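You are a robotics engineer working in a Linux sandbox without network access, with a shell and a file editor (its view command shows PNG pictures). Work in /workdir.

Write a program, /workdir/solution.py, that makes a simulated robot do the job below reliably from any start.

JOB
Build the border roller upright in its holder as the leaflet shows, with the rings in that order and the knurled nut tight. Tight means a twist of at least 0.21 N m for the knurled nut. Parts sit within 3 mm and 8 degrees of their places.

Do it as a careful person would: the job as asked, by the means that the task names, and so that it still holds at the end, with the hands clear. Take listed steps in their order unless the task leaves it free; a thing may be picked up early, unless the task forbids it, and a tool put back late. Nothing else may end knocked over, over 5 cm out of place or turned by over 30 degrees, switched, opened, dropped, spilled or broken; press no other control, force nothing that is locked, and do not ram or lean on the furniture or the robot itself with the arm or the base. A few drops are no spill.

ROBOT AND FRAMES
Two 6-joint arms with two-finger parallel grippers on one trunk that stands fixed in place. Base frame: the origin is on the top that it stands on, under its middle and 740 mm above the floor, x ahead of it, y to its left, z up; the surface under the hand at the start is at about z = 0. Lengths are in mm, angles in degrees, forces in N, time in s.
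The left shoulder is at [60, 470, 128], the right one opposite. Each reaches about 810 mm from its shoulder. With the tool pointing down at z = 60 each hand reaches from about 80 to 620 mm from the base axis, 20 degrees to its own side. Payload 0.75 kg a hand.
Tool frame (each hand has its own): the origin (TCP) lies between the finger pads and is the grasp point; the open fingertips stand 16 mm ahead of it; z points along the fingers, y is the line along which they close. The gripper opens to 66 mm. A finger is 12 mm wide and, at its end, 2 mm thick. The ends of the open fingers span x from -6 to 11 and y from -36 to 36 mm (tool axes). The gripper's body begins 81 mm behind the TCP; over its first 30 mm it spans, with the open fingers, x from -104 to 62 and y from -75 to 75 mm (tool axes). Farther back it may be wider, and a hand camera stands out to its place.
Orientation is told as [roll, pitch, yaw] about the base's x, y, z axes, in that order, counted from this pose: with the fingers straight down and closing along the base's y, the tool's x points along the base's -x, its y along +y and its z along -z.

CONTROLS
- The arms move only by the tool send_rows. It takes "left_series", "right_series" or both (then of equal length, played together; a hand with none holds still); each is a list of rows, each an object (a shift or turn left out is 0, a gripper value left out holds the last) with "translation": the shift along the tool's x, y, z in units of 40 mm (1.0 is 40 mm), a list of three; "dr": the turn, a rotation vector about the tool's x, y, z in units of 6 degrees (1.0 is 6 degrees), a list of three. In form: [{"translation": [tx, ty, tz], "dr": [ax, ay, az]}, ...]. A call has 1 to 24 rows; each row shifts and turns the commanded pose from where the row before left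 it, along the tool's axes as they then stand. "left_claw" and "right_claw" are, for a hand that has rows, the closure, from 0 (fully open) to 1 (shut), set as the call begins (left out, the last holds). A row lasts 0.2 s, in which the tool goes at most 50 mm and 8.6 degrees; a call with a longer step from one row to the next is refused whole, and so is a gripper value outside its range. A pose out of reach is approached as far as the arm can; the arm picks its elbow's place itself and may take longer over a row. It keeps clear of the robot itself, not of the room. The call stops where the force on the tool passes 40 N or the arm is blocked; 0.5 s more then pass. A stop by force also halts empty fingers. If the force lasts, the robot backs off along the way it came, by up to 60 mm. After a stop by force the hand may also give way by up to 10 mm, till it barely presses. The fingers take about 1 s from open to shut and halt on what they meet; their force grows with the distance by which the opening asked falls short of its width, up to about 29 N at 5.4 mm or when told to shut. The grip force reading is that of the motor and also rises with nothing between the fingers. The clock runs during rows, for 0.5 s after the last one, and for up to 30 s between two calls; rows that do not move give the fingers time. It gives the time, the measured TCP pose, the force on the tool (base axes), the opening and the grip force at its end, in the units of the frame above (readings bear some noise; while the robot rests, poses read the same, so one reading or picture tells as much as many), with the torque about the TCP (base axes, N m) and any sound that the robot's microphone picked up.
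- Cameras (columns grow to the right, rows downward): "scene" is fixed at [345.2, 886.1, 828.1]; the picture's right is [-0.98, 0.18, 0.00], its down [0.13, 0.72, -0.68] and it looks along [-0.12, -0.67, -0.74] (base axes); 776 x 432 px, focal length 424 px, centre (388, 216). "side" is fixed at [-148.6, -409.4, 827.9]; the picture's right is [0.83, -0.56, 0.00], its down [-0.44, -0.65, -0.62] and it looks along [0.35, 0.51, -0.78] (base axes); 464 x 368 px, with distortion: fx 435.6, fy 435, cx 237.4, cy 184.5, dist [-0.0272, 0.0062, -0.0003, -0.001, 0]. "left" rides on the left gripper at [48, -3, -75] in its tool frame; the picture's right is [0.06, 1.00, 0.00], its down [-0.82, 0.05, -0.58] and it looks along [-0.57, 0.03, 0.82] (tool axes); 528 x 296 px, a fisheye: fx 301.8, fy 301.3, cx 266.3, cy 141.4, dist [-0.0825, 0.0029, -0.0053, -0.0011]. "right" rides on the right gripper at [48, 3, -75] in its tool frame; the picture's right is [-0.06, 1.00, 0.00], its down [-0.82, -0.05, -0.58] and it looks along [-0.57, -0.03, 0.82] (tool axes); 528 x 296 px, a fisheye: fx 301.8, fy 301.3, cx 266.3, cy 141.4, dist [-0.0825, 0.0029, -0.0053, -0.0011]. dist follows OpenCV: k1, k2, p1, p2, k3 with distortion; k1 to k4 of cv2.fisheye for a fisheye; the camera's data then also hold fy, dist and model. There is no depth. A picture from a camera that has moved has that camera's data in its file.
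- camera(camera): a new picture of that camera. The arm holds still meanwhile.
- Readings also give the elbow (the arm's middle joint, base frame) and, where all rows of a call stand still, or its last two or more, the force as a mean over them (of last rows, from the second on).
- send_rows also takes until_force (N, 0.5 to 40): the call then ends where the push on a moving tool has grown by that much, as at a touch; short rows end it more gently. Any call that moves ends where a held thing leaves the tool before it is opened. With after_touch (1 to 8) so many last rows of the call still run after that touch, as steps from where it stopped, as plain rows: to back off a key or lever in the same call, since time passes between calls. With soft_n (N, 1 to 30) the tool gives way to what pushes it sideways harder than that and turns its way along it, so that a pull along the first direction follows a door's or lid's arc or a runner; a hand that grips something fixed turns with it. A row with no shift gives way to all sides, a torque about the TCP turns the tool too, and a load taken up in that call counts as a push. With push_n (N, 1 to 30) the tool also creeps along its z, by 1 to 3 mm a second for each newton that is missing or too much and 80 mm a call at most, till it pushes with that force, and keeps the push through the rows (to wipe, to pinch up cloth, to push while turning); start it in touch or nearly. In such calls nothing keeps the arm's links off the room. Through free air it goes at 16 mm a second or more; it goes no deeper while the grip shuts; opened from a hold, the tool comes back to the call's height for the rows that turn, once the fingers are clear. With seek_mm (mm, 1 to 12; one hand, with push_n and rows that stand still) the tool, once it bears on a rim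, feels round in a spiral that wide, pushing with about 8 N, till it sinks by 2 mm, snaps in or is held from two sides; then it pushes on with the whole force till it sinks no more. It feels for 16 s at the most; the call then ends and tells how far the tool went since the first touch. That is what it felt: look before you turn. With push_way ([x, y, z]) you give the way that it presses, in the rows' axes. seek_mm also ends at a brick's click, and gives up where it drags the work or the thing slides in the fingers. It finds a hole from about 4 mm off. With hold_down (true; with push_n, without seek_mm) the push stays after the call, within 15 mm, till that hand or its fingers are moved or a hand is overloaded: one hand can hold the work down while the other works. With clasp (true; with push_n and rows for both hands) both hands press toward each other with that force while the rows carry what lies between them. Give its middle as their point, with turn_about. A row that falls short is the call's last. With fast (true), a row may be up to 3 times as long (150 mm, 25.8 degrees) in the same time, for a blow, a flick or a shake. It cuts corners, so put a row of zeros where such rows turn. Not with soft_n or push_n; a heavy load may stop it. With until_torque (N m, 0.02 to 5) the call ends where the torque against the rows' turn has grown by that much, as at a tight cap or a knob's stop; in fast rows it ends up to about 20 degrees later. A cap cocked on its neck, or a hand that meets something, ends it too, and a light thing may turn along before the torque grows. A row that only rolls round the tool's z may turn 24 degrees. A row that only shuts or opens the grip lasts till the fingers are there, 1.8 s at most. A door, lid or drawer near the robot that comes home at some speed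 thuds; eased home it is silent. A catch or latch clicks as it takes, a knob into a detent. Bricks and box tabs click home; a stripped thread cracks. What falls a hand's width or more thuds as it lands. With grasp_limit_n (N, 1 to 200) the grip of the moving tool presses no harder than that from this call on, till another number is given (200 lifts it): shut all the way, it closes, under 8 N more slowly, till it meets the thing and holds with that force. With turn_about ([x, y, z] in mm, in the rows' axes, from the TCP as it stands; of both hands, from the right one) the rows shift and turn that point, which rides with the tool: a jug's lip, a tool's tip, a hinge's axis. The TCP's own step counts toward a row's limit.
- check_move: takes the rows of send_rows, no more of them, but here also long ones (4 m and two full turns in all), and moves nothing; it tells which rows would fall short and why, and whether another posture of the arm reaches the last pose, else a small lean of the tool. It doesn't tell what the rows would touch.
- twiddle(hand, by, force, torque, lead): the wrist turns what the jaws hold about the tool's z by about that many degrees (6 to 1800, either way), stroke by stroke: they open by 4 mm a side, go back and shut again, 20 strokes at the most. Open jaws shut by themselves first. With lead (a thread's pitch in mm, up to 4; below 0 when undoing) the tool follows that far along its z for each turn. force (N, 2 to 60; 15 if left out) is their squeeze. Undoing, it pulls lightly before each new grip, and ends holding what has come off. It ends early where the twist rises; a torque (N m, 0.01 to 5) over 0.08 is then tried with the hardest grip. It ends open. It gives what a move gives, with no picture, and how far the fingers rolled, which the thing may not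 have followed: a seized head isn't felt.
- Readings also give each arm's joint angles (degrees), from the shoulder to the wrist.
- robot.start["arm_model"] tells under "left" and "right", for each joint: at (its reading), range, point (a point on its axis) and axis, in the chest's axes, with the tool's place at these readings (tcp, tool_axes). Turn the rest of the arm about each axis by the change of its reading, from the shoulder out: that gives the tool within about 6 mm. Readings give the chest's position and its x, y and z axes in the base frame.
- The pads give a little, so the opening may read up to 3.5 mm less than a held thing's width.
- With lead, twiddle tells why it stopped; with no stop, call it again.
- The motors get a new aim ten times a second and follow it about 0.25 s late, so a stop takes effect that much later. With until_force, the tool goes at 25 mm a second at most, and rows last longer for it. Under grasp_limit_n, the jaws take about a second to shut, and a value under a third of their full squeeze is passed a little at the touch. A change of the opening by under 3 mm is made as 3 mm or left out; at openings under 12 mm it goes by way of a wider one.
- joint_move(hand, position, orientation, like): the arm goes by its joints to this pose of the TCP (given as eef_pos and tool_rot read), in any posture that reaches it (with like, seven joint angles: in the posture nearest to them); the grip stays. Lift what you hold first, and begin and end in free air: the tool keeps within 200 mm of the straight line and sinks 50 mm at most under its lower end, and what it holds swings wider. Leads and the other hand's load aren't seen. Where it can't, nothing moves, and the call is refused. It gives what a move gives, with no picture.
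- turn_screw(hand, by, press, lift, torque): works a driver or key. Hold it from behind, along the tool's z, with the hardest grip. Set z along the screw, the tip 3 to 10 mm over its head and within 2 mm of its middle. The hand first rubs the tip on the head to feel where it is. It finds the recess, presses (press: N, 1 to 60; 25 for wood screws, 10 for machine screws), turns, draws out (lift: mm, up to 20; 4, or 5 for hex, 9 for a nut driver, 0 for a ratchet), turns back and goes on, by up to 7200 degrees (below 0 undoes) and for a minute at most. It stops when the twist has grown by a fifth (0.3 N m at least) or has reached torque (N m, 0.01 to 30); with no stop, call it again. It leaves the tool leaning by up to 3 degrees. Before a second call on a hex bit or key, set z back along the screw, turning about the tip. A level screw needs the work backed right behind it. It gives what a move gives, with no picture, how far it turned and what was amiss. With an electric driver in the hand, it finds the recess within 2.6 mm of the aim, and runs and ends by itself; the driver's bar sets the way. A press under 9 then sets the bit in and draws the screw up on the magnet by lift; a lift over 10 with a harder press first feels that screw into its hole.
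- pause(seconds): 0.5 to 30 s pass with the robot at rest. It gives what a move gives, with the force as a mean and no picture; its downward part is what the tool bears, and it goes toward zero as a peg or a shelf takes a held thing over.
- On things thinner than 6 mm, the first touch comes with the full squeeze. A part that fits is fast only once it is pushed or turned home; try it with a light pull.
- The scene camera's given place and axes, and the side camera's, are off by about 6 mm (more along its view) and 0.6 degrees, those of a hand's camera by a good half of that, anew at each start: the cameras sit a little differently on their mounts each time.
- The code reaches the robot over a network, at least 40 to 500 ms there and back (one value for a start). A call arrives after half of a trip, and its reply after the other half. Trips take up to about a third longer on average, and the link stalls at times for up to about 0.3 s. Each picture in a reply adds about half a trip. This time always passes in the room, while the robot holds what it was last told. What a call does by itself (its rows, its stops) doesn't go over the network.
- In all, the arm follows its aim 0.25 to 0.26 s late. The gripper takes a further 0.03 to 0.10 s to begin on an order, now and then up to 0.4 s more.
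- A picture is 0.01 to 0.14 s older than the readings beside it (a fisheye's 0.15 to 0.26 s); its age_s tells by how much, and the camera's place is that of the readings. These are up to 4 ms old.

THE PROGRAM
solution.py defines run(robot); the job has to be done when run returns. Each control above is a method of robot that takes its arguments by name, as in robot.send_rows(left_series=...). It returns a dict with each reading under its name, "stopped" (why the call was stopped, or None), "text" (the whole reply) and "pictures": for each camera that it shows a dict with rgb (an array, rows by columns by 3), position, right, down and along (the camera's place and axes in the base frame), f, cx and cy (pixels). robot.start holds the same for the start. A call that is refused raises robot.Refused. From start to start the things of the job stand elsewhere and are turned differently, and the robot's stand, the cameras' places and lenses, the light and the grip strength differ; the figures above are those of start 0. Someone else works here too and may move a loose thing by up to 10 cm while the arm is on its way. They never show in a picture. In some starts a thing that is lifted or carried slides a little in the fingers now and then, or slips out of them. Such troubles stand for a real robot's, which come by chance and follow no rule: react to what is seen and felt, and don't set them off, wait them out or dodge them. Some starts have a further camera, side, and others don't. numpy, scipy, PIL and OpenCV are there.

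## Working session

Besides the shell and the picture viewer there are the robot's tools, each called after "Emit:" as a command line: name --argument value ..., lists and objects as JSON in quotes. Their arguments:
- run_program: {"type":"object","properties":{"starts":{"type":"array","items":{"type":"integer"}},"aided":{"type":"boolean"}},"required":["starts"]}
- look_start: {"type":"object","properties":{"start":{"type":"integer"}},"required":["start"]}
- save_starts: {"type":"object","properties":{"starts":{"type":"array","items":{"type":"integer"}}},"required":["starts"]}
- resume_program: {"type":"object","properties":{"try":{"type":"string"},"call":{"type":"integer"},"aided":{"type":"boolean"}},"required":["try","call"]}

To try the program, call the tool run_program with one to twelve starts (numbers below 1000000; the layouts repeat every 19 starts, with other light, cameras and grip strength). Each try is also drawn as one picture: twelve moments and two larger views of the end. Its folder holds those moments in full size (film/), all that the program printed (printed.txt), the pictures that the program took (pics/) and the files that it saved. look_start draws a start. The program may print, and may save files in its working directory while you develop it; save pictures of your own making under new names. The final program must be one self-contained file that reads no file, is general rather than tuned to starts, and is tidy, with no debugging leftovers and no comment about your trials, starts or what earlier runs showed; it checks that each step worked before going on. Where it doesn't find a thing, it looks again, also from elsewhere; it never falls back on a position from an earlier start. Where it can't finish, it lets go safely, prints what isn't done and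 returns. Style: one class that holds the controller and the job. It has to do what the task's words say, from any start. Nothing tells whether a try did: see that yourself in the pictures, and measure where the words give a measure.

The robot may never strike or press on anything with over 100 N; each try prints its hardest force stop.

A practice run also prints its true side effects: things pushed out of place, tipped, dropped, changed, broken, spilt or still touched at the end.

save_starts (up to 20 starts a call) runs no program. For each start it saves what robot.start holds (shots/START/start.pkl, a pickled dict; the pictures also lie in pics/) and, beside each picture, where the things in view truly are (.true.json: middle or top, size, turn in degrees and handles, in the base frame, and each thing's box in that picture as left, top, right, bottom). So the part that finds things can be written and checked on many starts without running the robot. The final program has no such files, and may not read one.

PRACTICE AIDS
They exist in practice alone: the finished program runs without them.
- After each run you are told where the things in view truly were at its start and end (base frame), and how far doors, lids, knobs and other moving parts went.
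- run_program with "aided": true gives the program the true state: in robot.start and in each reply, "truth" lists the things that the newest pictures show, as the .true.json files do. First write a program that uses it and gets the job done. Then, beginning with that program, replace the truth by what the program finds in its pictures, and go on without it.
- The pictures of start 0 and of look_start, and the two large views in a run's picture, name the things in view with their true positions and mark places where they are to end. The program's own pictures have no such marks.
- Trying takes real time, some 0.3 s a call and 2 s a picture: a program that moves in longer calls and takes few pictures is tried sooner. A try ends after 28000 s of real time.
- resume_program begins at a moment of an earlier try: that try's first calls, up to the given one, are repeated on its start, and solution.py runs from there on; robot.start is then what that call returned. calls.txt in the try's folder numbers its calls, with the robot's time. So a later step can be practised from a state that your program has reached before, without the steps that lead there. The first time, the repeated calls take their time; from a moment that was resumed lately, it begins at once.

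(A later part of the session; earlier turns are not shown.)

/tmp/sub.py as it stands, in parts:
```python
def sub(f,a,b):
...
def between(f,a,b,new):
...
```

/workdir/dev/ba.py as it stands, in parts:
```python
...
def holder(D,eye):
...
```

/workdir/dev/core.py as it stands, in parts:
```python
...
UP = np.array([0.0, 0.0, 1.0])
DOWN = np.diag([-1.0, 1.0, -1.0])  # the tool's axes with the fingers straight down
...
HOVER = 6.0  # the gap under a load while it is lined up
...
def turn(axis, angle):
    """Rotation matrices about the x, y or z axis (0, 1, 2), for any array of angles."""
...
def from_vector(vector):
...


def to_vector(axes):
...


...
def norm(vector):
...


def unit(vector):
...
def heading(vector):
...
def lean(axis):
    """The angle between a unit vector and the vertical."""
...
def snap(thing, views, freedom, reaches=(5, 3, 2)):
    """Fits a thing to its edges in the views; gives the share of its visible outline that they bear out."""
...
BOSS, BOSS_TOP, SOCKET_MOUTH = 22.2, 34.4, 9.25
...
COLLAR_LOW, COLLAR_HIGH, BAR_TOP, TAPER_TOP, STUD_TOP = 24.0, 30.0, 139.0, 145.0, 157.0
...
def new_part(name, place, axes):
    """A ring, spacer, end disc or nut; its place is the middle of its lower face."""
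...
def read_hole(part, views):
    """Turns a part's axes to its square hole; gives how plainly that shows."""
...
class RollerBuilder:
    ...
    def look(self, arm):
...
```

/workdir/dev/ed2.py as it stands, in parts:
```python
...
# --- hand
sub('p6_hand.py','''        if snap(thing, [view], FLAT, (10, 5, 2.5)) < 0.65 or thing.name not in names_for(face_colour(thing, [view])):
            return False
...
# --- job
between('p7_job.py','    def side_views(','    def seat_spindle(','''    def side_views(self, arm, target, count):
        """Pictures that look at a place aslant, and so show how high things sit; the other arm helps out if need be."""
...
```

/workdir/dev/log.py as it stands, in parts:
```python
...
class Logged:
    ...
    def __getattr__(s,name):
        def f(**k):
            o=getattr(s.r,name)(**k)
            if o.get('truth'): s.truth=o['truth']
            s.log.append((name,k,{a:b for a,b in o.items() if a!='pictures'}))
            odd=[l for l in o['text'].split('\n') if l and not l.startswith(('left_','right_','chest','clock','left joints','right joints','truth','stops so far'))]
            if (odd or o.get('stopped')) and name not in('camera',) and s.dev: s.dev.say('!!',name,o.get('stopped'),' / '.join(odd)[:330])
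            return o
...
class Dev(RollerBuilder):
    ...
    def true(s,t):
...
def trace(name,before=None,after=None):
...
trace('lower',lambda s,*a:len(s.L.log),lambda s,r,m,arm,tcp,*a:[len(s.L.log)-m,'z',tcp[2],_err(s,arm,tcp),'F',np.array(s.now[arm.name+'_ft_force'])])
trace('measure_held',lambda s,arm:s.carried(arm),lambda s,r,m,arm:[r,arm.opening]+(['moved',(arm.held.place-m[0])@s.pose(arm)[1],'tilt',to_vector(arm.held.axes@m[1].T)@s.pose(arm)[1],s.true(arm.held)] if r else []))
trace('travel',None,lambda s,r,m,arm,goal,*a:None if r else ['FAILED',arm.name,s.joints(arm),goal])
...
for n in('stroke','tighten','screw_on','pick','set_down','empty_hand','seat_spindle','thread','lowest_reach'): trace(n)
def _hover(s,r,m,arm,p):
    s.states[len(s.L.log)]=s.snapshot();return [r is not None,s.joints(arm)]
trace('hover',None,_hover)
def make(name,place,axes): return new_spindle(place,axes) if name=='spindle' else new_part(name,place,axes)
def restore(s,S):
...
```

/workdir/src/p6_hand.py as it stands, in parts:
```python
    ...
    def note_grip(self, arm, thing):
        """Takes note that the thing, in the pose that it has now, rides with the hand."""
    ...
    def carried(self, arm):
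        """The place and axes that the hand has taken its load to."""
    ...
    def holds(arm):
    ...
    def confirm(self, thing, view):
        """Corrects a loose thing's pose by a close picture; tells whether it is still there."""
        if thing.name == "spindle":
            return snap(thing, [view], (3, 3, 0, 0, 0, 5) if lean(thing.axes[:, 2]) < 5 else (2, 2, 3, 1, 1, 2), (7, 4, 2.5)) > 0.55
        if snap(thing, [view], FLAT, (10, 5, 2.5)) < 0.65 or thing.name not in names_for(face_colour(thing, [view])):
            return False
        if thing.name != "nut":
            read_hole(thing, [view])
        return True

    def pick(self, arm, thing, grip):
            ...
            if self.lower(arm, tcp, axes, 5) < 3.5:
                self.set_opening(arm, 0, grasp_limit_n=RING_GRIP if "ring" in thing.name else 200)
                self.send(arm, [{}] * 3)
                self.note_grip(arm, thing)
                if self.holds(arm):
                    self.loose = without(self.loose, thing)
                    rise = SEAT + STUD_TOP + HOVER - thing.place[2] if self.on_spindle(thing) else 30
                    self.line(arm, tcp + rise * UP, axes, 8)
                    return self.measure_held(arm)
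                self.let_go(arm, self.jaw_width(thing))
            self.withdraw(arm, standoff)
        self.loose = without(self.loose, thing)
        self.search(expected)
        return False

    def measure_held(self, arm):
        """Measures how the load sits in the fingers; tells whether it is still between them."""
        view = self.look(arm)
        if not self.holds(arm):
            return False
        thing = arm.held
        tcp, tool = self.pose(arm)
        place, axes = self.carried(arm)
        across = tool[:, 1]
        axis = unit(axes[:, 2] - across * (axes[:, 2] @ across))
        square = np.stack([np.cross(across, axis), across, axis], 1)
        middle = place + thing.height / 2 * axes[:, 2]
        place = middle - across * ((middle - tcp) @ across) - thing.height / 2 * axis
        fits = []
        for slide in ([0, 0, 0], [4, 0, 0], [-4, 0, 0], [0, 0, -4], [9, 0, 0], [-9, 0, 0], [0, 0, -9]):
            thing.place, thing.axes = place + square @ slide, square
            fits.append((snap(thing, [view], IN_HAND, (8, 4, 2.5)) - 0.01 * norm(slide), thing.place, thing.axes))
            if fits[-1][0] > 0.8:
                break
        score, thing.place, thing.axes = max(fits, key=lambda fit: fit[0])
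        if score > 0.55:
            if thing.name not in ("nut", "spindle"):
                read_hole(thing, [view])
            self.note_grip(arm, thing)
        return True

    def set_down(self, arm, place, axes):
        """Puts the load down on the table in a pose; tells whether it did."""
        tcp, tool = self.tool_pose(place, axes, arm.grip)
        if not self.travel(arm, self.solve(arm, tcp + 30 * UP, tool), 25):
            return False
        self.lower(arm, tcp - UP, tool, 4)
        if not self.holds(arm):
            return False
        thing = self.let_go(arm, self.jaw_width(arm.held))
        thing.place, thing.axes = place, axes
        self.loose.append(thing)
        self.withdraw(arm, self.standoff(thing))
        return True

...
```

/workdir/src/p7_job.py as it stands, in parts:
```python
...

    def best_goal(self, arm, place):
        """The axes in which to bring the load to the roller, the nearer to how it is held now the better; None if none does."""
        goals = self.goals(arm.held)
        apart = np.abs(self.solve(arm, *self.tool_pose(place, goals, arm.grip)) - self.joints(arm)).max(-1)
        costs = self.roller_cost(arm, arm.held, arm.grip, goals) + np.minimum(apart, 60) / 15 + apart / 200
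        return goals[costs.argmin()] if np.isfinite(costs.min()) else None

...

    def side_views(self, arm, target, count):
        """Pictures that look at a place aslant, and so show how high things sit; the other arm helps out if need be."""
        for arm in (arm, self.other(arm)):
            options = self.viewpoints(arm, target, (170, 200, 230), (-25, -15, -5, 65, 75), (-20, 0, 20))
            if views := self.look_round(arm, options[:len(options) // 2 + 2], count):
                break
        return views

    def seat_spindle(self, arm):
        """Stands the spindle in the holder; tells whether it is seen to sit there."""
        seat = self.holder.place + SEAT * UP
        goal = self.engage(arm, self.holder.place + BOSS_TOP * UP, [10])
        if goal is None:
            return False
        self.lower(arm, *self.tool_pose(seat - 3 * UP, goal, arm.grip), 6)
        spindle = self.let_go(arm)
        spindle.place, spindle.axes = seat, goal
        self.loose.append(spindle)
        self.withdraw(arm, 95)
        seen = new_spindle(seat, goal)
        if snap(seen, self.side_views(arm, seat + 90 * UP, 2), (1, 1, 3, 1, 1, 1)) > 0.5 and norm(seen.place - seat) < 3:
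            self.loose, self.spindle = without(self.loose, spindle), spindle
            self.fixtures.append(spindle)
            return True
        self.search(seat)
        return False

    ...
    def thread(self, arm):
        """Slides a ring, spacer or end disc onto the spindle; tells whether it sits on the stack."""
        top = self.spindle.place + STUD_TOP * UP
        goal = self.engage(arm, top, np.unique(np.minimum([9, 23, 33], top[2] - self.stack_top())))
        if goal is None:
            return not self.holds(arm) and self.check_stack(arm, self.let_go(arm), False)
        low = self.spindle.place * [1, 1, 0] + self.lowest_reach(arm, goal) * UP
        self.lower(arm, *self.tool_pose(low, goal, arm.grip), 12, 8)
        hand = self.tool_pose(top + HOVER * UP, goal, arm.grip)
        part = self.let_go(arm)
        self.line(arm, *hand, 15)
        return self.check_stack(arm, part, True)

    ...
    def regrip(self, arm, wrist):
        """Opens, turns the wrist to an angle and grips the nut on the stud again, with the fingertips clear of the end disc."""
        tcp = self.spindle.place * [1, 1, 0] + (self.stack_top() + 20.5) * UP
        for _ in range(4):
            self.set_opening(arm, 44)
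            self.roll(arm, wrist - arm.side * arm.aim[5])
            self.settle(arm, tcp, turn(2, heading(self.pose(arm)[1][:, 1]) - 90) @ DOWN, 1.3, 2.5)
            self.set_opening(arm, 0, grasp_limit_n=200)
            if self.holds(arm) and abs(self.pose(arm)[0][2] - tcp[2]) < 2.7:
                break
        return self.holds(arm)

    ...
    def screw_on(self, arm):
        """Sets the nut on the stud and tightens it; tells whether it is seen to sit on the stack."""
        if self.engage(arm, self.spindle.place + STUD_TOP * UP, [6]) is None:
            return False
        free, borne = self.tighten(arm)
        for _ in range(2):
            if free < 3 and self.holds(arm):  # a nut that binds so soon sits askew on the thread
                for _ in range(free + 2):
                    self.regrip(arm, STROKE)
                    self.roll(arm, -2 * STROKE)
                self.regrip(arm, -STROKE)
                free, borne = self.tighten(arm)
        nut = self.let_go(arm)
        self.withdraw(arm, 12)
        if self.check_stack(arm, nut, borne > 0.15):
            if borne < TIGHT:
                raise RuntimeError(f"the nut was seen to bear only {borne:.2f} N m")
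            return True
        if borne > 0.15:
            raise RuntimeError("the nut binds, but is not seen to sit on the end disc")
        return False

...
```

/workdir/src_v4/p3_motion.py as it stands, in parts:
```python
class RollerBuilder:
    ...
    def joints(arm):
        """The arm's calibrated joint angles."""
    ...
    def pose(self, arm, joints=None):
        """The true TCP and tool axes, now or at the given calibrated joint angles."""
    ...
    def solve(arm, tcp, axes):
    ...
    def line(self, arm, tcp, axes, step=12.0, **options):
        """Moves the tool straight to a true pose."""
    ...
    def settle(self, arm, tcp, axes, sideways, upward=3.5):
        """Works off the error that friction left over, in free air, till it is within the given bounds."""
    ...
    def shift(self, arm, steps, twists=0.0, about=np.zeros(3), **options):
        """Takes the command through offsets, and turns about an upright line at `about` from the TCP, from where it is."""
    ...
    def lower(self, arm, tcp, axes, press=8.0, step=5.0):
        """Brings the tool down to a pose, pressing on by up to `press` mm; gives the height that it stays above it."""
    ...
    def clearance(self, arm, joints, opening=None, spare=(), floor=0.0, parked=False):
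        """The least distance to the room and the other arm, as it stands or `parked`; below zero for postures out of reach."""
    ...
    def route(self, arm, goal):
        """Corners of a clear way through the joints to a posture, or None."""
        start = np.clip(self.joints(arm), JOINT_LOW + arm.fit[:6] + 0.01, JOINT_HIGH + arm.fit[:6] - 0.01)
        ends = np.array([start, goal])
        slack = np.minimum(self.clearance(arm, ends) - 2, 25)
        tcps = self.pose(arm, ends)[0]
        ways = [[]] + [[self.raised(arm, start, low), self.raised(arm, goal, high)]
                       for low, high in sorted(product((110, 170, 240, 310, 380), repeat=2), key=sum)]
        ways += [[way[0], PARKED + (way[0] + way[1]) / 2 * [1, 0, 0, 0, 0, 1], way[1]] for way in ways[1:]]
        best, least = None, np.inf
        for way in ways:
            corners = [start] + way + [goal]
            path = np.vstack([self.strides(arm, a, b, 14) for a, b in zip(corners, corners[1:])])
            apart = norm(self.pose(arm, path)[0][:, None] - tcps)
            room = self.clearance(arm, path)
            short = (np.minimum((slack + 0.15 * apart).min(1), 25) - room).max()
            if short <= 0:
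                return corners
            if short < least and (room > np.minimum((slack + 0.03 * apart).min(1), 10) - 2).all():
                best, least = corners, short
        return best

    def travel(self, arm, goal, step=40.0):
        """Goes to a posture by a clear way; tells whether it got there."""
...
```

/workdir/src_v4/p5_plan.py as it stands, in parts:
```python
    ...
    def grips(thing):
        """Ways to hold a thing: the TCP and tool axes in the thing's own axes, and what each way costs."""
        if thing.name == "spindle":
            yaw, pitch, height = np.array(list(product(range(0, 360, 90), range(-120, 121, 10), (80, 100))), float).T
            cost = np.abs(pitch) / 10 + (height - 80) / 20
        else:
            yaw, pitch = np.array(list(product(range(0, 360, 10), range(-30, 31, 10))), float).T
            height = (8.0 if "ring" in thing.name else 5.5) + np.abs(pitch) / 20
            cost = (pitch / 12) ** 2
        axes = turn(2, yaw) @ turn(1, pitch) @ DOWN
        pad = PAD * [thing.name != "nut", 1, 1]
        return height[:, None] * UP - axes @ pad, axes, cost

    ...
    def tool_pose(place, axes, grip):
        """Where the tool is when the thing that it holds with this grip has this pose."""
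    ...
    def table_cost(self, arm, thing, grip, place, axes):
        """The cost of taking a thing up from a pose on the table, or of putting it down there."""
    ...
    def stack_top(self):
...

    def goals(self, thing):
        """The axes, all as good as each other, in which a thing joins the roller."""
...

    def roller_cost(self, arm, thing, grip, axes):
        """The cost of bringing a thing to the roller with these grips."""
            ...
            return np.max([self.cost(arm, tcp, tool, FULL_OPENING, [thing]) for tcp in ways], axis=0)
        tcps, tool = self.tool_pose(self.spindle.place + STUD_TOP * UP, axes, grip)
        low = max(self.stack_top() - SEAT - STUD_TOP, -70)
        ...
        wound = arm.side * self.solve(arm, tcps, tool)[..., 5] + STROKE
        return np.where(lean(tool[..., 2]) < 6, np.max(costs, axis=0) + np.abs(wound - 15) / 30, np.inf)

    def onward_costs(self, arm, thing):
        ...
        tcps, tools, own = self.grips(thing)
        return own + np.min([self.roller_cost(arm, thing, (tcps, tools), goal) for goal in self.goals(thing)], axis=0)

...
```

```bash
cd /workdir; ls runs | tail -30; grep -h "confirm False" runs/01[5-9]*/notes.txt | cut -c1-160; echo; grep -h "confirm True" runs/01[5-9]*/notes.txt | awk '{print $4}' | sort | head -20 | tr '\n' ' '; cat dev/t6.py dev/y11.py dev/off.py dev/mh.py
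```

```text
007_start12
008_start0
009_start1
009_start4
010_start1
010_start4
011_start4
012_start4
013_start4
014_start4
015_start1
016_start1
017_start19
017_start21
017_start22
017_start24
017_start25
017_start26
017_start27
017_start30
018_start25
018_start28
018_start29
018_start31
018_start32
018_start33
018_start34
018_start35
018_start36
018_start37
[679|128]   confirm False 0.55 [-1.2 -1.6  0. ] TRUE-EST [ 0.6  1.5 -0.2] dyaw 0 tilt 0/0.0
[270|59]   confirm False 0.05 [-2.4 -5.6  0. ] TRUE-EST [-97.8   0.3   0. ] dyaw -3 tilt 0/0.0
[501|94]   confirm False 1.00 [-0.  -0.3  0. ] TRUE-EST [0.4 0.1 0. ] dyaw 20 tilt 0/0.0
[518|99]   confirm False 1.00 [-0.2  0.1  0. ] TRUE-EST [0.4 0.1 0. ] dyaw 20 tilt 0/0.0
[528|92]   confirm False 0.50 [-3.   1.2  0. ] TRUE-EST [-0.2  1.6  0. ] dyaw 36 tilt 0/0.0
[545|97]   confirm False 0.55 [ 0.6 -0.2  0. ] TRUE-EST [-0.5  1.5  0. ] dyaw 36 tilt 0/0.0
[135|39]   confirm False 0.19 [ 1.9 -1.4  0. ] TRUE-EST [-359.   406.7  -61.5] dyaw -33 tilt 90/0.0
[239|68]   confirm False 0.24 [0.5 1.6 0. ] TRUE-EST [ -0.4 -70.9 -61.5] dyaw 45 tilt 90/0.0
[286|80]   confirm False 0.01 [3.5 0.8 0. ] TRUE-EST [-174.8  139.2  -61.5] dyaw -36 tilt 90/0.0
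[302|85]   confirm False 0.10 [0.6 1.3 0. ] TRUE-EST [-352.3  261.9  -61.5] dyaw 20 tilt 90/0.0
[362|102]   confirm False 0.19 [-1.3  0.9  0. ] TRUE-EST [-169.7  139.3  -61.5] dyaw -22 tilt 90/0.0
[379|107]   confirm False 0.33 [-1.2 -1.9  0. ] TRUE-EST [-350.8  294.4  -61.5] dyaw 17 tilt 90/0.0
[486|136]   confirm False 0.48 [-3.4 -2.5  0. ] TRUE-EST [ -1.1 -65.  -61.5] dyaw -1 tilt 90/0.0
[397|76]   confirm False 0.55 [0.8 1.  0. ] TRUE-EST [-5.7  1.8  0. ] dyaw -1 tilt 0/0.0
[218|53]   confirm False 0.03 [ 4.7 -6.8  0. ] TRUE-EST [-67.5   6.3   0. ] dyaw -3 tilt 0/0.0
[309|68]   confirm False 0.60 [0.  0.2 0. ] TRUE-EST [ 0.1 -0.6  0. ] dyaw -1 tilt 0/0.0
[195|48]   confirm False 0.00 [5.3 1.9 0. ] TRUE-EST [35.3 78.5  0. ] dyaw -3 tilt 0/0.0
[448|82]   confirm False 0.55 [-0.6 -1.8  0. ] TRUE-EST [1.8 1.  0. ] dyaw -4 tilt 0/0.0
[465|87]   confirm False 0.55 [-1.8 -0.7  0. ] TRUE-EST [2.1 0.6 0. ] dyaw 26 tilt 0/0.0
[202|48]   confirm False 0.60 [-0.7  1.   0. ] TRUE-EST [-2.5  0.5  0. ] dyaw 0 tilt 0/0.0
[377|72]   confirm False 0.00 [-1.5  6.3  0. ] TRUE-EST [-66.5  21.5   0. ] dyaw 3 tilt 0/0.0
[351|68]   confirm False 0.05 [-1.7 -5.4  0. ] TRUE-EST [-53.   -6.8   0. ] dyaw 3 tilt 0/0.0

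0.62 0.65 0.66 0.68 0.70 0.70 0.70 0.72 0.74 0.75 0.75 0.75 0.78 0.79 0.79 0.81 0.82 0.82 0.82 0.83 def run(robot):
    b=resumed(robot,[('010_start1',454),('010_start4',523)]);t0=time.time()
    try: b.add('nut');[b.park(a) for a in b.arms]
    except Exception: b.say(traceback.format_exc()[-900:])
    b.say('real',time.time()-t0,'cpu',time.process_time());b.save()
from mh import *
ims=[]
for run in sys.argv[1:]:
    L=list(held_shots(run,'nut'));k,b,a,v=L[-1]
    b.measure_held(a);t=a.held;d=b.stack[-1];d.place=b.spindle.place*[1,1,0]+143*UP;p=d.place.copy()
    ims.append(overlay(v,[t,d],3,t.place,75))
    s=snap(d,[v],(3,3,0.5,0,0,0),(8,4,2.5))
    print(run,k,'%.2f'%support(t,[v]),t.place-p,Dev.true(b,t),'disc moved',d.place-p,'%.2f'%s)
tile(ims,4)
from dat import *
import core
exec(open('/workdir/dev/log.py').read())
def at(run,call):
    D=load(run);b=RollerBuilder(SimpleNamespace(start=D['start']));n=call-D.get('base',0);restore(b,D['states'][n]);b.take_readings(last_reply(D,n));return D,b
def views_of(D,b,idx):
    A={a.name:a for a in b.arms};out=[]
    for i in idx:
        s=D['shots'][i];v=View(arm=A[s['hand']],read=s['read'],opening=s['now'][s['hand']+'_opening'],rgb=s['pic']['rgb'],tag=s['tag']);out.append(b.develop(v))
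    return out
def near(run,call):
    D=load(run);n=max(k for k in D['states'] if k<=call);b=RollerBuilder(SimpleNamespace(start=D['start']));restore(b,D['states'][n]);b.take_readings(last_reply(D,call));return D,b
from off import *
import sys,re
def held_shots(run,name=None):
    D=load(run)
    for k,s in enumerate(D['shots']):
        if s['held'] and (name is None or s['held'][0]==name) and s['now'][s['hand']+'_opening']<60:
            b=RollerBuilder(SimpleNamespace(start=D['start']));restore(b,D['states'][max(n for n in D['states'] if n<=s['call'])]);b.take_readings(s['now'])
            a=[a for a in b.arms if a.name==s['hand']][0];a.held=make(s['held'][0],np.zeros(3),np.eye(3));a.grip=s['held'][1]
            v=views_of(D,b,[k])[0];b.look=lambda arm,v=v:v;b.L=SimpleNamespace(truth=s['truth'])
            yield k,b,a,v
if __name__=='__main__':
    ims=[]
    for run in sys.argv[1:]:
        for k,b,a,v in held_shots(run,'spindle'):
            p=b.carried(a);b.measure_held(a);t=a.held;tool=b.pose(a)[1]
            print(run,k,'%.2f'%support(t,[v]),'pitch %.0f'%lean((t.axes.T@tool)[:,2]),'moved',(t.place-p[0])@tool,Dev.true(b,t))
            ims.append(overlay(v,[t],1.2))
    tile(ims,3)
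```

```bash
cd /workdir; cat dev/y5.py dev/world.py dev/x2.py dev/dat.py; grep -n "" runs/018_start37/notes.txt | sed -n '/===== nut/,$p' | cut -c1-170 | head -70
```

```text
from x5 import *
def show(w): return '%s %.1f lean %.0f'%(w.arm.name[0],w.cost,lean((w.thing.axes@w.grip[1])[:,2]))+(' ->%s'%w.relay[0][:2].round() if w.relay else '')
for run in sys.argv[1:]:
    D,b,V,T=survey_views(run);V=V[:30]
    P=spot_parts(V,WORK_AREA);lf=spot_leaflet(V);cl=spot_clutter(V,[p for p in P if p.score>1.4]+[b.holder,lf]);b.fixtures=[b.holder,lf,cl];b.loose=P
    b.loose=[p for p in P if b.stands_free(p)];b.loose+=spot_spindle(V,WORK_AREA,b.loose+b.fixtures);out=[]
    for a in b.arms: a.read=a.aim=PARKED.copy()
    for name in ['spindle',*LEAFLET_ORDER,'nut']:
        if not b.known(name): continue
        for k in range(3):
            w=b.plan(b.known(name),0);out.append(name+': '+show(w))
            if not w.relay: break
            w.thing.place,w.thing.axes=w.relay
        b.loose=without(b.loose,w.thing)
        if name=='spindle': b.spindle=new_spindle(b.holder.place+SEAT*UP,np.eye(3));b.fixtures.append(b.spindle)
        else:
            b.stack.append(new_part(name,b.holder.place+b.stack_top()*UP,np.eye(3)))
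            out[-1]+=' v%s'%[len(b.viewpoints(a,b.holder.place+b.stack_top()*UP,(170,200,230),(-25,-15,-5,65,75),(-20,0,20))) for a in b.arms]
    print(run,'; '.join(out))
from dat import *
def truth(n):
    T={}
    for f in glob.glob(f'/workdir/shots/{n}/pics/*.true.json'):
        for t in json.load(open(f))['things']: T[(t['name'],tuple(t['centre']))]=t
    return list(T.values())
def world(n,cls=RollerBuilder):
    st=pickle.load(open(f'/workdir/shots/{n}/start.pkl','rb'));b=cls(SimpleNamespace(start=st));T=truth(n)
    blk=[t for t in T if t['name']=='spindle block'][0];h=np.array(blk['centre'])*[1,1,0]-[80,150,0]
    b.holder=new_holder(h,np.eye(3));lf=[t for t in T if t['name']=='leaflet'][0]
    axes=turn(2,lf['yaw']+90);sl=axes@turn(1,30);place=np.array(lf['centre'])*[1,1,0]-axes@[76,0,0]
    leaf=SimpleNamespace(place=place,axes=sl,solids=[slab(place+sl@[60,0,150],sl,np.array([64,216,156])),slab(place+axes@[120,0,20],axes,np.array([90,216,20]))])
    cl=SimpleNamespace(solids=[slab(np.array(blk['centre'])*[1,1,0],np.eye(3),np.array([36,36,32]))]+[post(np.array(t['centre']),45,120) for t in T if 'bottle' in t['name']])
    b.fixtures=[b.holder,leaf,cl]
    for t in T:
        nm=NAMES.get(t['name'],t['name'])
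        if nm in SIZES: b.loose.append(new_part(nm,np.array(t['centre'])*[1,1,0.],turn(2,t['yaw'])))
        if nm=='spindle' and t['tilt']<10: b.loose.append(new_spindle(np.array(t['centre'])*[1,1,0.],turn(2,t['yaw'])))
    for a in b.arms: a.read=a.aim=PARKED.copy()
    return b,T
def stack_all(b):
    b.loose=[t for t in b.loose if t.name=='nut'];b.spindle=new_spindle(b.holder.place+SEAT*UP,np.eye(3));b.fixtures.append(b.spindle)
    for n in LEAFLET_ORDER: b.stack.append(new_part(n,b.holder.place+b.stack_top()*UP,np.eye(3)))
if __name__=='__main__':
    for n in range(19):
        b,T=world(n);k=len(b.loose);stack_all(b)
        if not b.loose: print(n,'no nut');continue
        nut=b.loose[0];out=[]
        for a in b.arms:
            g=b.grips(nut);m=lean(g[1][...,2])<1;g=(g[0][m],g[1][m])
            j=b.solve(a,b.holder.place+178*UP,DOWN)
            out+=[a.name,'pick %.1f'%b.table_cost(a,nut,g,nut.place,nut.axes).min(),'roll %.1f'%b.roller_cost(a,nut,g,np.eye(3)).min(),'elbow %.0f'%j[2]]
        print(n,k,b.holder.place[:2],nut.place[:2],*out)
from world import *
def show(w): return '%s %.1f lean %.0f'%(w.arm.name[0],w.cost,lean((w.thing.axes@w.grip[1])[:,2]))+(' ->%s'%w.relay[0][:2].round() if w.relay else '')
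for n in range(19):
    b,T=world(n);out=[];t0=time.time()
    for name in ['spindle',*LEAFLET_ORDER,'nut']:
        if name=='spindle' and not b.known(name):
            t=[t for t in T if t['name']=='spindle'][0];ax=turn(2,0)@turn(0,90);b.loose.append(new_spindle(np.array(t['centre'])-78.5*ax[:,2],ax))
        for k in range(3):
            w=b.plan(b.known(name),0)
            if w.cost>4.5 or w.relay: out.append(name+': '+show(w))
            if not w.relay: break
            w.thing.place,w.thing.axes=w.relay
        b.loose=without(b.loose,w.thing)
        if name=='spindle': b.spindle=new_spindle(b.holder.place+SEAT*UP,np.eye(3));b.fixtures.append(b.spindle)
        else: b.stack.append(new_part(name,b.holder.place+b.stack_top()*UP,np.eye(3)))
    print(n,b.holder.place[:2],'%.0fs'%(time.time()-t0),'; '.join(out))
from core import *
import pickle,glob
from PIL import Image
np.set_printoptions(precision=2,suppress=True,linewidth=200)
def load(run): return pickle.load(open(f"/workdir/runs/{run}/data.pkl",'rb'))
def tile(ims,cols,out='/tmp/m.png',s=1):
    h=max(i.shape[0] for i in ims);w=max(i.shape[1] for i in ims);W=np.zeros((h*((len(ims)+cols-1)//cols),w*cols,3),np.uint8)
    for k,i in enumerate(ims):
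        if i.ndim==2: i=np.stack([i]*3,-1)
        W[k//cols*h:k//cols*h+i.shape[0],k%cols*w:k%cols*w+i.shape[1]]=np.clip(i,0,255)
    if s!=1: W=cv2.resize(W,None,fx=s,fy=s,interpolation=cv2.INTER_AREA if s<1 else cv2.INTER_CUBIC)
    Image.fromarray(W).save(out)
import time,json
class View(SimpleNamespace):
    __eq__=object.__eq__;__hash__=object.__hash__
def rebuild(run):
    D=load(run);b=RollerBuilder(SimpleNamespace(start=D['start']));A={a.name:a for a in b.arms}
    V=[View(arm=A[s['hand']],read=s['read'],opening=s['now'][s['hand']+'_opening'],rgb=s['pic']['rgb'],tag=s['tag']) for s in D['shots']]
    for a in b.arms: b.learn_sight(a,[v for v in V if v.arm is a and v.tag=='survey'])
    for v in V: b.develop(v)
    return D,b,V
def overlay(v,things,z=2,crop=None,size=90,gain=1):
    im=np.clip(v.rgb*float(gain),0,255).astype(np.uint8)
    if crop is not None:
        c=np.round(project(v,np.array(crop,float))).astype(int);o=c-size;im=cv2.getRectSubPix(im,(2*size+1,2*size+1),(float(c[0]),float(c[1])))
    else: o=np.zeros(2)
    im=cv2.resize(im,None,fx=z,fy=z,interpolation=cv2.INTER_CUBIC)
    for t in things:
        P,_=t.outline((eye(v)[0]-t.place)@t.axes)
        for u in project(v,P@t.axes.T+t.place):
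            if np.abs(u).max()<2000: cv2.circle(im,tuple(np.round(((u-o+.5)*z-.5)*16).astype(int)),12,(255,0,0),-1,cv2.LINE_AA,4)
    return im[::-1,::-1]
NAMES={'dot ring':'blue ring','diamond ring':'red ring','bar ring':'yellow ring','cross ring':'green ring','knurled nut':'nut'}
def cal(run):
    import os
    D,b,V=rebuild(run);f=f'/tmp/cal_{run}.pkl'
    if os.path.exists(f):
        fits,p,R=pickle.load(open(f,'rb'));b.holder=new_holder(p,R)
        for a,x in zip(b.arms,fits): a.fit=x
    else:
        assert b.find_holder([v for v in V if v.tag=='survey']);assert b.calibrate(V);pickle.dump(([a.fit for a in b.arms],b.holder.place,b.holder.axes),open(f,'wb'))
    T=D['truth'];blk=[t for t in T if t['name']=='spindle block'][0];h=np.array(blk['centre'])*[1,1,0]-[80,150,0]
    for t in T:
        t['name']=NAMES.get(t['name'],t['name']);t['p']=b.holder.axes@(np.array(t['centre'])-h)+b.holder.place;t['y']=t['yaw']+heading(b.holder.axes[:,0])
    return D,b,V,T
177:[426|79] ===== nut
178:[426|79]  plan [ 168.5 -320.8    0. ] 9.72 2.4s right lean 10.00 relay [150.  40.   0.]
179:[430|80]   confirm True 1.00 [ 0.7 -0.1  0. ] TRUE-EST [-1.3  0.3  0. ] dyaw 3 tilt 0/0.0
180:[432|80]   settle 0 [0.5 0.7 0.2]
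181:[433|80]   lower 1 z 17.82 [-1.3  0.7  0.1] F [2.  0.6 4.8]
182:[438|81]   measure_held True 31.00 moved [-0.6  3.6 -0.5] tilt [  8.3   0.6 -49.4] TRUE-EST [-1.2 -0.2 -0.1] dyaw 43 tilt 0/0.7
183:[438|81]  pick True
184:[439|81]    !! send_rows stopped in row 19 (right hand): the force on the tool passed its limit at 40 N (the readings are from after the stop); the commanded pose is 
185:[440|81]    !! joint_move None stops so far: 1, the hardest at 40 N
186:[441|81]    !! send_rows stopped in row 7 (right hand): the arm was blocked (hand on something outside); the commanded pose is now the measured one stops so far: 2, t
187:[442|81]    !! joint_move None stops so far: 2, the hardest at 40 N
188:[442|81]   travel FAILED right [74.1 38.4 65.7  8.9 78.  88.3] [76.5 39.3 65.9  9.3 77.3 74.2]
189:[442|81]  set_down False
190:[443|81]     !! send_rows None stops so far: 2, the hardest at 40 N
191:[444|81]     !! send_rows None stops so far: 2, the hardest at 40 N
192:[445|81]     !! send_rows None stops so far: 2, the hardest at 40 N
193:[445|81]    lower 1 z 15.97 [ 1.1 -0.9  0.7] F [ 0.3 -1.9  6.7]
194:[446|81]    !! send_rows None stops so far: 2, the hardest at 40 N
195:[447|81]    !! send_rows None stops so far: 2, the hardest at 40 N
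196:[448|81]    !! send_rows None stops so far: 2, the hardest at 40 N
197:[448|81]   set_down True
198:[448|81]  empty_hand None
199:[448|81]  plan [150.  40.   0.] 3.03 1.0s left lean 0.00 relay None
200:[449|81]    !! send_rows None stops so far: 2, the hardest at 40 N
201:[450|81]    !! send_rows None stops so far: 2, the hardest at 40 N
202:[451|81]    !! send_rows None stops so far: 2, the hardest at 40 N
203:[452|81]   !! send_rows None stops so far: 2, the hardest at 40 N
204:[453|82]   confirm True 0.93 [ 1.8 -1.1  0. ] TRUE-EST [-0.8 -0.4  0. ] dyaw 42 tilt 0/0.0
205:[454|82]   !! send_rows None stops so far: 2, the hardest at 40 N
206:[455|82]   !! send_rows None stops so far: 2, the hardest at 40 N
207:[456|82]    !! send_rows None stops so far: 2, the hardest at 40 N
208:[456|82]   settle 1 [ 1.3  0.4 -0.9]
209:[457|82]    !! send_rows None stops so far: 2, the hardest at 40 N
210:[457|82]   lower 1 z 17.50 [-1.5 -0.5  0.4] F [ 0.5 -1.3  4.5]
211:[458|82]   !! send_rows None stops so far: 2, the hardest at 40 N
212:[459|82]   !! send_rows None stops so far: 2, the hardest at 40 N
213:[460|82]   !! send_rows None stops so far: 2, the hardest at 40 N
214:[461|82]    !! send_rows None stops so far: 2, the hardest at 40 N
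215:[462|83]   measure_held True 30.70 moved [ 0.4  2.6 -1.4] tilt [-0.7 -0.5 40.5] TRUE-EST [ 0.1 -0.1 -0.6] dyaw -7 tilt 0/1.0
216:[462|83]  pick True
217:[463|83]     !! send_rows None stops so far: 2, the hardest at 40 N
218:[464|83]     !! send_rows None stops so far: 2, the hardest at 40 N
219:[465|84]    measure_held True 30.70 moved [-1.4  0.1  1.7] tilt [1.  0.4 0. ] TRUE-EST [-0.7 -0.7  1. ] dyaw -7 tilt 1/1.0
220:[466|84]    !! send_rows None stops so far: 2, the hardest at 40 N
221:[466|84]    settle 0 [-0.6 -0.1  0.2]
222:[466|84]   hover True [ 62.7  23.3  64.9   0.4  91.8 152.7]
223:[467|84]     !! send_rows None stops so far: 2, the hardest at 40 N
224:[468|84]     !! send_rows None stops so far: 2, the hardest at 40 N
225:[468|84]    lower 2 z 178.37 [-0.8 -4.1  1.1] F [ 4.2 -9.9 12.3]
226:[469|84]     !! send_rows None stops so far: 2, the hardest at 40 N
227:[470|84]     !! send_rows None stops so far: 2, the hardest at 40 N
228:[471|84]     !! send_rows None stops so far: 2, the hardest at 40 N
229:[472|84]     !! send_rows None stops so far: 2, the hardest at 40 N
230:[473|84]     !! send_rows None stops so far: 2, the hardest at 40 N
231:[474|84]     !! send_rows None stops so far: 2, the hardest at 40 N
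232:[475|84]     !! send_rows None stops so far: 2, the hardest at 40 N
233:[476|84]     !! send_rows None stops so far: 2, the hardest at 40 N
234:[477|84]     !! send_rows None stops so far: 2, the hardest at 40 N
235:[477|84]    stroke (0.06,False)
236:[478|84]     !! send_rows None stops so far: 2, the hardest at 40 N
237:[479|84]     !! send_rows None stops so far: 2, the hardest at 40 N
238:[480|84]      !! send_rows None stops so far: 2, the hardest at 40 N
239:[481|84]      !! send_rows None stops so far: 2, the hardest at 40 N
240:[481|84]     settle 2 [-0.1 -0.9  0.1]
241:[482|84]     !! send_rows None stops so far: 2, the hardest at 40 N
242:[483|84]     !! send_rows None stops so far: 2, the hardest at 40 N
243:[484|84]     !! send_rows None stops so far: 2, the hardest at 40 N
244:[484|84]     settle 0 [ 0.3 -0.7  0.4]
245:[485|84]     !! send_rows None stops so far: 2, the hardest at 40 N
246:[486|84]     !! send_rows None stops so far: 2, the hardest at 40 N
```

```bash
cd /workdir; rm -rf src_v5; cp -r src src_v5; cd dev; cat > /tmp/ed.py <<'EOF'
from sub import *
# symmetric poses, nut lean
between('p5_plan.py','    def goals(self, thing):','    def roller_cost','''    def rim(self):
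        """Where the next thing meets the roller: the holder's mouth, or the spindle's tip once that stands."""
        return self.spindle.place + STUD_TOP * UP if self.spindle else self.holder.place + BOSS_TOP * UP

    @staticmethod
    def alike(thing, axes):
        """The turns of a thing about its own axis that come to the same as `axes`."""
        return axes @ turn(2, np.arange(0, 360, 30 if thing.name == "nut" else 90))

    def nut_lean(self, arm):
        """The least lean of the tool toward its shoulder that leaves the elbow well bent over the stud."""
        tcp = self.rim() + (HOVER + 18) * UP
        leans = from_vector(np.outer(np.arange(0, 3.1, 0.5), unit(np.cross(tcp - arm.shoulder, UP))))
        return leans[np.searchsorted(self.solve(arm, tcp, leans @ DOWN)[:-1, 2] - arm.fit[2], 31)]

    def goals(self, arm, thing):
        """The axes in which a thing may join the roller."""
        axes = (self.spindle or self.holder).axes
        return self.alike(thing, self.nut_lean(arm) @ axes if thing.name == "nut" else axes)

''')
sub('p5_plan.py','self.tool_pose(self.spindle.place + STUD_TOP * UP, axes, grip)','self.tool_pose(self.rim(), axes, grip)')
sub('p5_plan.py','for goal in self.goals(thing)]','for goal in self.goals(arm, thing)]')
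sub('p5_plan.py','np.where(lean(tool[..., 2]) < 6,','np.where(lean(tool[..., 2]) < 7,')
sub('p5_plan.py','''            cost = np.abs(pitch) / 10 + (height - 80) / 20
''','''            pointing_at_camera = (pitch > 15) & (pitch < 65)
            cost = np.abs(pitch) / 10 + (height - 80) / 20 + 8 * pointing_at_camera
''')
# set down
between('p6_hand.py','    def set_down(self','        if not self.travel(arm, self.solve(arm, tcp + 30','''    def set_down(self, arm, place, axes):
        """Puts the load down on the table in a pose; tells whether it did."""
        turns = self.alike(arm.held, axes)
        costs = self.table_cost(arm, arm.held, arm.grip, place, turns)
        if not np.isfinite(costs.min()):
            return False
        axes = turns[costs.argmin()]
        tcp, tool = self.tool_pose(place, axes, arm.grip)
''')
sub('p3_motion.py','''        slack = np.minimum(self.clearance(arm, ends) - 2, 25)
''','''        slack = np.minimum(self.clearance(arm, ends) - 2, 25)
        if slack[1] < -6:
            return None
''')
sub('p6_hand.py','''    def measure_held(self, arm):
        """Measures how the load sits in the fingers; tells whether it is still between them."""
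        view = self.look(arm)
        if not self.holds(arm):
            return False
''','''    def measure_held(self, arm):
        """Measures how the load sits in the fingers; gives how well the picture bears that out, or None if it is gone."""
        view = self.look(arm)
        if not self.holds(arm):
            return None
''')
sub('p6_hand.py','return self.measure_held(arm)','return self.measure_held(arm) is not None')
sub('p6_hand.py','''        if score > 0.55:
            if thing.name not in ("nut", "spindle"):
                read_hole(thing, [view])
            self.note_grip(arm, thing)
        return True
''','''        if score > 0.6:
            if thing.name not in ("nut", "spindle"):
                read_hole(thing, [view])
            self.note_grip(arm, thing)
        if thing.name == "nut" and norm(place - self.rim()) < 20:
            self.locate_stud(view)
        return score

    def locate_stud(self, view):
        """Corrects the spindle's place by the top end disc, as the hand that brings the nut sees it."""
        seat = self.spindle.place * [1, 1, 0] + (self.stack_top() - self.stack[-1].height) * UP
        disc = new_part("end disc", seat, self.spindle.axes)
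        if snap(disc, [view], (3, 3, 0.5, 0, 0, 0), (8, 4, 2.5)) > 0.5 and norm((disc.place - self.holder.place)[:2]) < 5:
            self.spindle.place = np.r_[disc.place[:2], self.spindle.place[2]]
''')
between('p7_job.py','    def best_goal(self','    def side_views','''    def best_goal(self, arm):
        """The axes in which to bring the load to the roller, the nearer to how it is held now the better; None if none does."""
        goals = self.goals(arm, arm.held)
        apart = np.abs(self.solve(arm, *self.tool_pose(self.rim(), goals, arm.grip)) - self.joints(arm)).max(-1)
        costs = self.roller_cost(arm, arm.held, arm.grip, goals) + np.minimum(apart, 60) / 15 + apart / 200
        return goals[costs.argmin()] if np.isfinite(costs.min()) else None

    def over_rim(self, arm, goal, height):
        """The tool's pose with the load at a height over the roller's rim."""
        return self.tool_pose(self.rim() + height * UP, goal, arm.grip)

    def hover(self, arm):
        """Lines the load up precisely over the roller's rim; gives its axes there, or None."""
        goal = self.best_goal(arm)
        if goal is None or not self.travel(arm, self.solve(arm, *self.over_rim(arm, goal, HOVER + 2)), 30):
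            return None
        if self.measure_held(arm) is None or (goal := self.best_goal(arm)) is None:
            return None
        tcp, axes = self.over_rim(arm, goal, HOVER)
        if norm(to_vector(self.pose(arm)[1].T @ axes)) > 20:
            self.travel(arm, self.solve(arm, tcp, axes), 25)
        else:
            self.line(arm, tcp, axes, 6)
        self.settle(arm, tcp, axes, 0.9)
        return goal if self.holds(arm) else None

    def ease_in(self, arm, goal, depth):
        """Lowers the load to a depth under the rim, with a wriggle where it catches; tells whether it got there."""
        tcp, axes = self.over_rim(arm, goal, -depth)
        if self.lower(arm, tcp, axes, 4, 4) > 3.5 and self.holds(arm):
            share = np.sin(np.linspace(0, np.pi, 24))
            steps = turn(2, np.linspace(0, 900, 24))[..., 0] * 6 * share[:, None]
            self.shift(arm, steps, 9 * share * np.sin(np.arange(24) * 0.9), (self.rim() - tcp) * [1, 1, 0])
        return self.holds(arm) and self.pose(arm)[0][2] - tcp[2] < 3.5

    def on_stud(self, arm):
        """Whether a new picture shows the nut round the stud's tip."""
        if (self.measure_held(arm) or 0) < 0.6:
            return False
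        miss = self.carried(arm)[0] - self.rim()
        return norm(miss[:2]) < 2 and miss[2] < -2

    def engage(self, arm, depths):
        """Lines the load up and eases it under the rim by each of the depths; gives its axes, or None."""
        for _ in range(4):
            goal = self.hover(arm)
            if goal is None:
                return None
            if all(self.ease_in(arm, goal, depth) for depth in depths) and (arm.held.name != "nut" or self.on_stud(arm)):
                return goal
            self.line(arm, *self.over_rim(arm, goal, HOVER), 8, free=False)
        return None

''')
sub('p7_job.py','self.engage(arm, self.holder.place + BOSS_TOP * UP, [10])','self.engage(arm, [10])')
sub('p7_job.py','''        top = self.spindle.place + STUD_TOP * UP
        goal = self.engage(arm, top, np.unique(np.minimum([9, 23, 33], top[2] - self.stack_top())))
''','''        goal = self.engage(arm, np.unique(np.minimum([9, 23, 33], self.rim()[2] - self.stack_top())))
''')
sub('p7_job.py','hand = self.tool_pose(top + HOVER * UP, goal, arm.grip)','hand = self.over_rim(arm, goal, HOVER)')
sub('p7_job.py','self.engage(arm, self.spindle.place + STUD_TOP * UP, [6])','self.engage(arm, [6])')
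sub('p7_job.py','''        tcp = self.spindle.place * [1, 1, 0] + (self.stack_top() + 20.5) * UP
''','''        leaning = self.nut_lean(arm)
        tcp = self.spindle.place * [1, 1, 0] + (self.stack_top() + 8.5) * UP + 12 * leaning[:, 2]
''')
sub('p7_job.py','turn(2, heading(self.pose(arm)[1][:, 1]) - 90) @ DOWN, 1.3, 2.5)','leaning @ turn(2, heading(self.pose(arm)[1][:, 1]) - 90) @ DOWN, 1.3, 2.5)')
sub('p6_hand.py','(10, 5, 2.5)) < 0.65 or','(10, 5, 2.5)) < 0.55 or')
EOF
python3 /tmp/ed.py && python3 - <<'EOF'
p='/workdir/dev/log.py';s=open(p).read()
s=s.replace("not l.startswith(('left_'","not l.startswith(('stops so far','left_'") if "'stops so far'" not in s else s
s=s.replace("def _hover(s,r,m,arm,p):","def _hover(s,r,m,arm):")
s=s.replace("[r,arm.opening]+(['moved'","[r is not None,r,arm.opening]+(['moved'").replace("s.true(arm.held)] if r else []))","s.true(arm.held)] if r is not None else []))")
s=s.replace("trace('hover',None,_hover)","trace('hover',None,_hover)\ntrace('locate_stud',lambda s,v:s.spindle.place,lambda s,r,m,v:[s.spindle.place-m]);trace('on_stud',None,lambda s,r,m,arm:[r,s.carried(arm)[0]-s.rim()])")
open(p,'w').write(s)
EOF
python3 build.py t5.py; grep -n "stops so far" log.py | cut -c1-220; time python3 x2.py
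```

```text
1747 lines
11:            odd=[l for l in o['text'].split('\n') if l and not l.startswith(('left_','right_','chest','clock','left joints','right joints','truth','stops so far'))]
0 [280. 150.] 11s red ring: r 6.3 lean 10 ->[150. 120.]; yellow ring: l 6.9 lean 30; spacer: r 9.9 lean 30; nut: r 10.1 lean 0 ->[150.  80.]
1 [280.  50.] 5s nut: r 10.0 lean 0 ->[150.  40.]
2 [280. 100.] 3s spacer: r 5.6 lean 20; end disc: r 5.7 lean 20
3 [230. 100.] 6s end disc: r 5.5 lean 20; nut: r 10.1 lean 0 ->[230. -40.]
4 [330.   0.] 3s 
5 [280.  50.] 6s nut: r 10.0 lean 0 ->[150.  40.]
6 [330.   0.] 3s spindle: r 8.7 lean 50
7 [280.  50.] 5s nut: r 10.0 lean 0 ->[150.  40.]
8 [330.   0.] 3s 
9 [330.   0.] 3s 
10 [330.   0.] 3s 
11 [180. 150.] 5s yellow ring: r 6.9 lean 30; nut: r 10.0 lean 0 ->[190.   0.]
12 [ 330. -100.] 5s green ring: l 6.9 lean 30; nut: r 11.2 lean 20 ->[ 190. -120.]
13 [330. 100.] 5s red ring: r 6.4 lean 30; yellow ring: r 6.9 lean 30; end disc: l 5.5 lean 20; nut: r 10.0 lean 0 ->[190.  80.]
14 [280. -50.] 3s 
15 [230.  50.] 4s 
16 [280.  50.] 5s nut: r 10.0 lean 0 ->[150.  40.]
17 [330.   0.] 3s 
18 [280.  50.] 5s end disc: l 5.8 lean 10; nut: r 10.0 lean 10 ->[150.  40.]
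real	1m28.659s
user	1m25.381s
sys	0m0.531s
```

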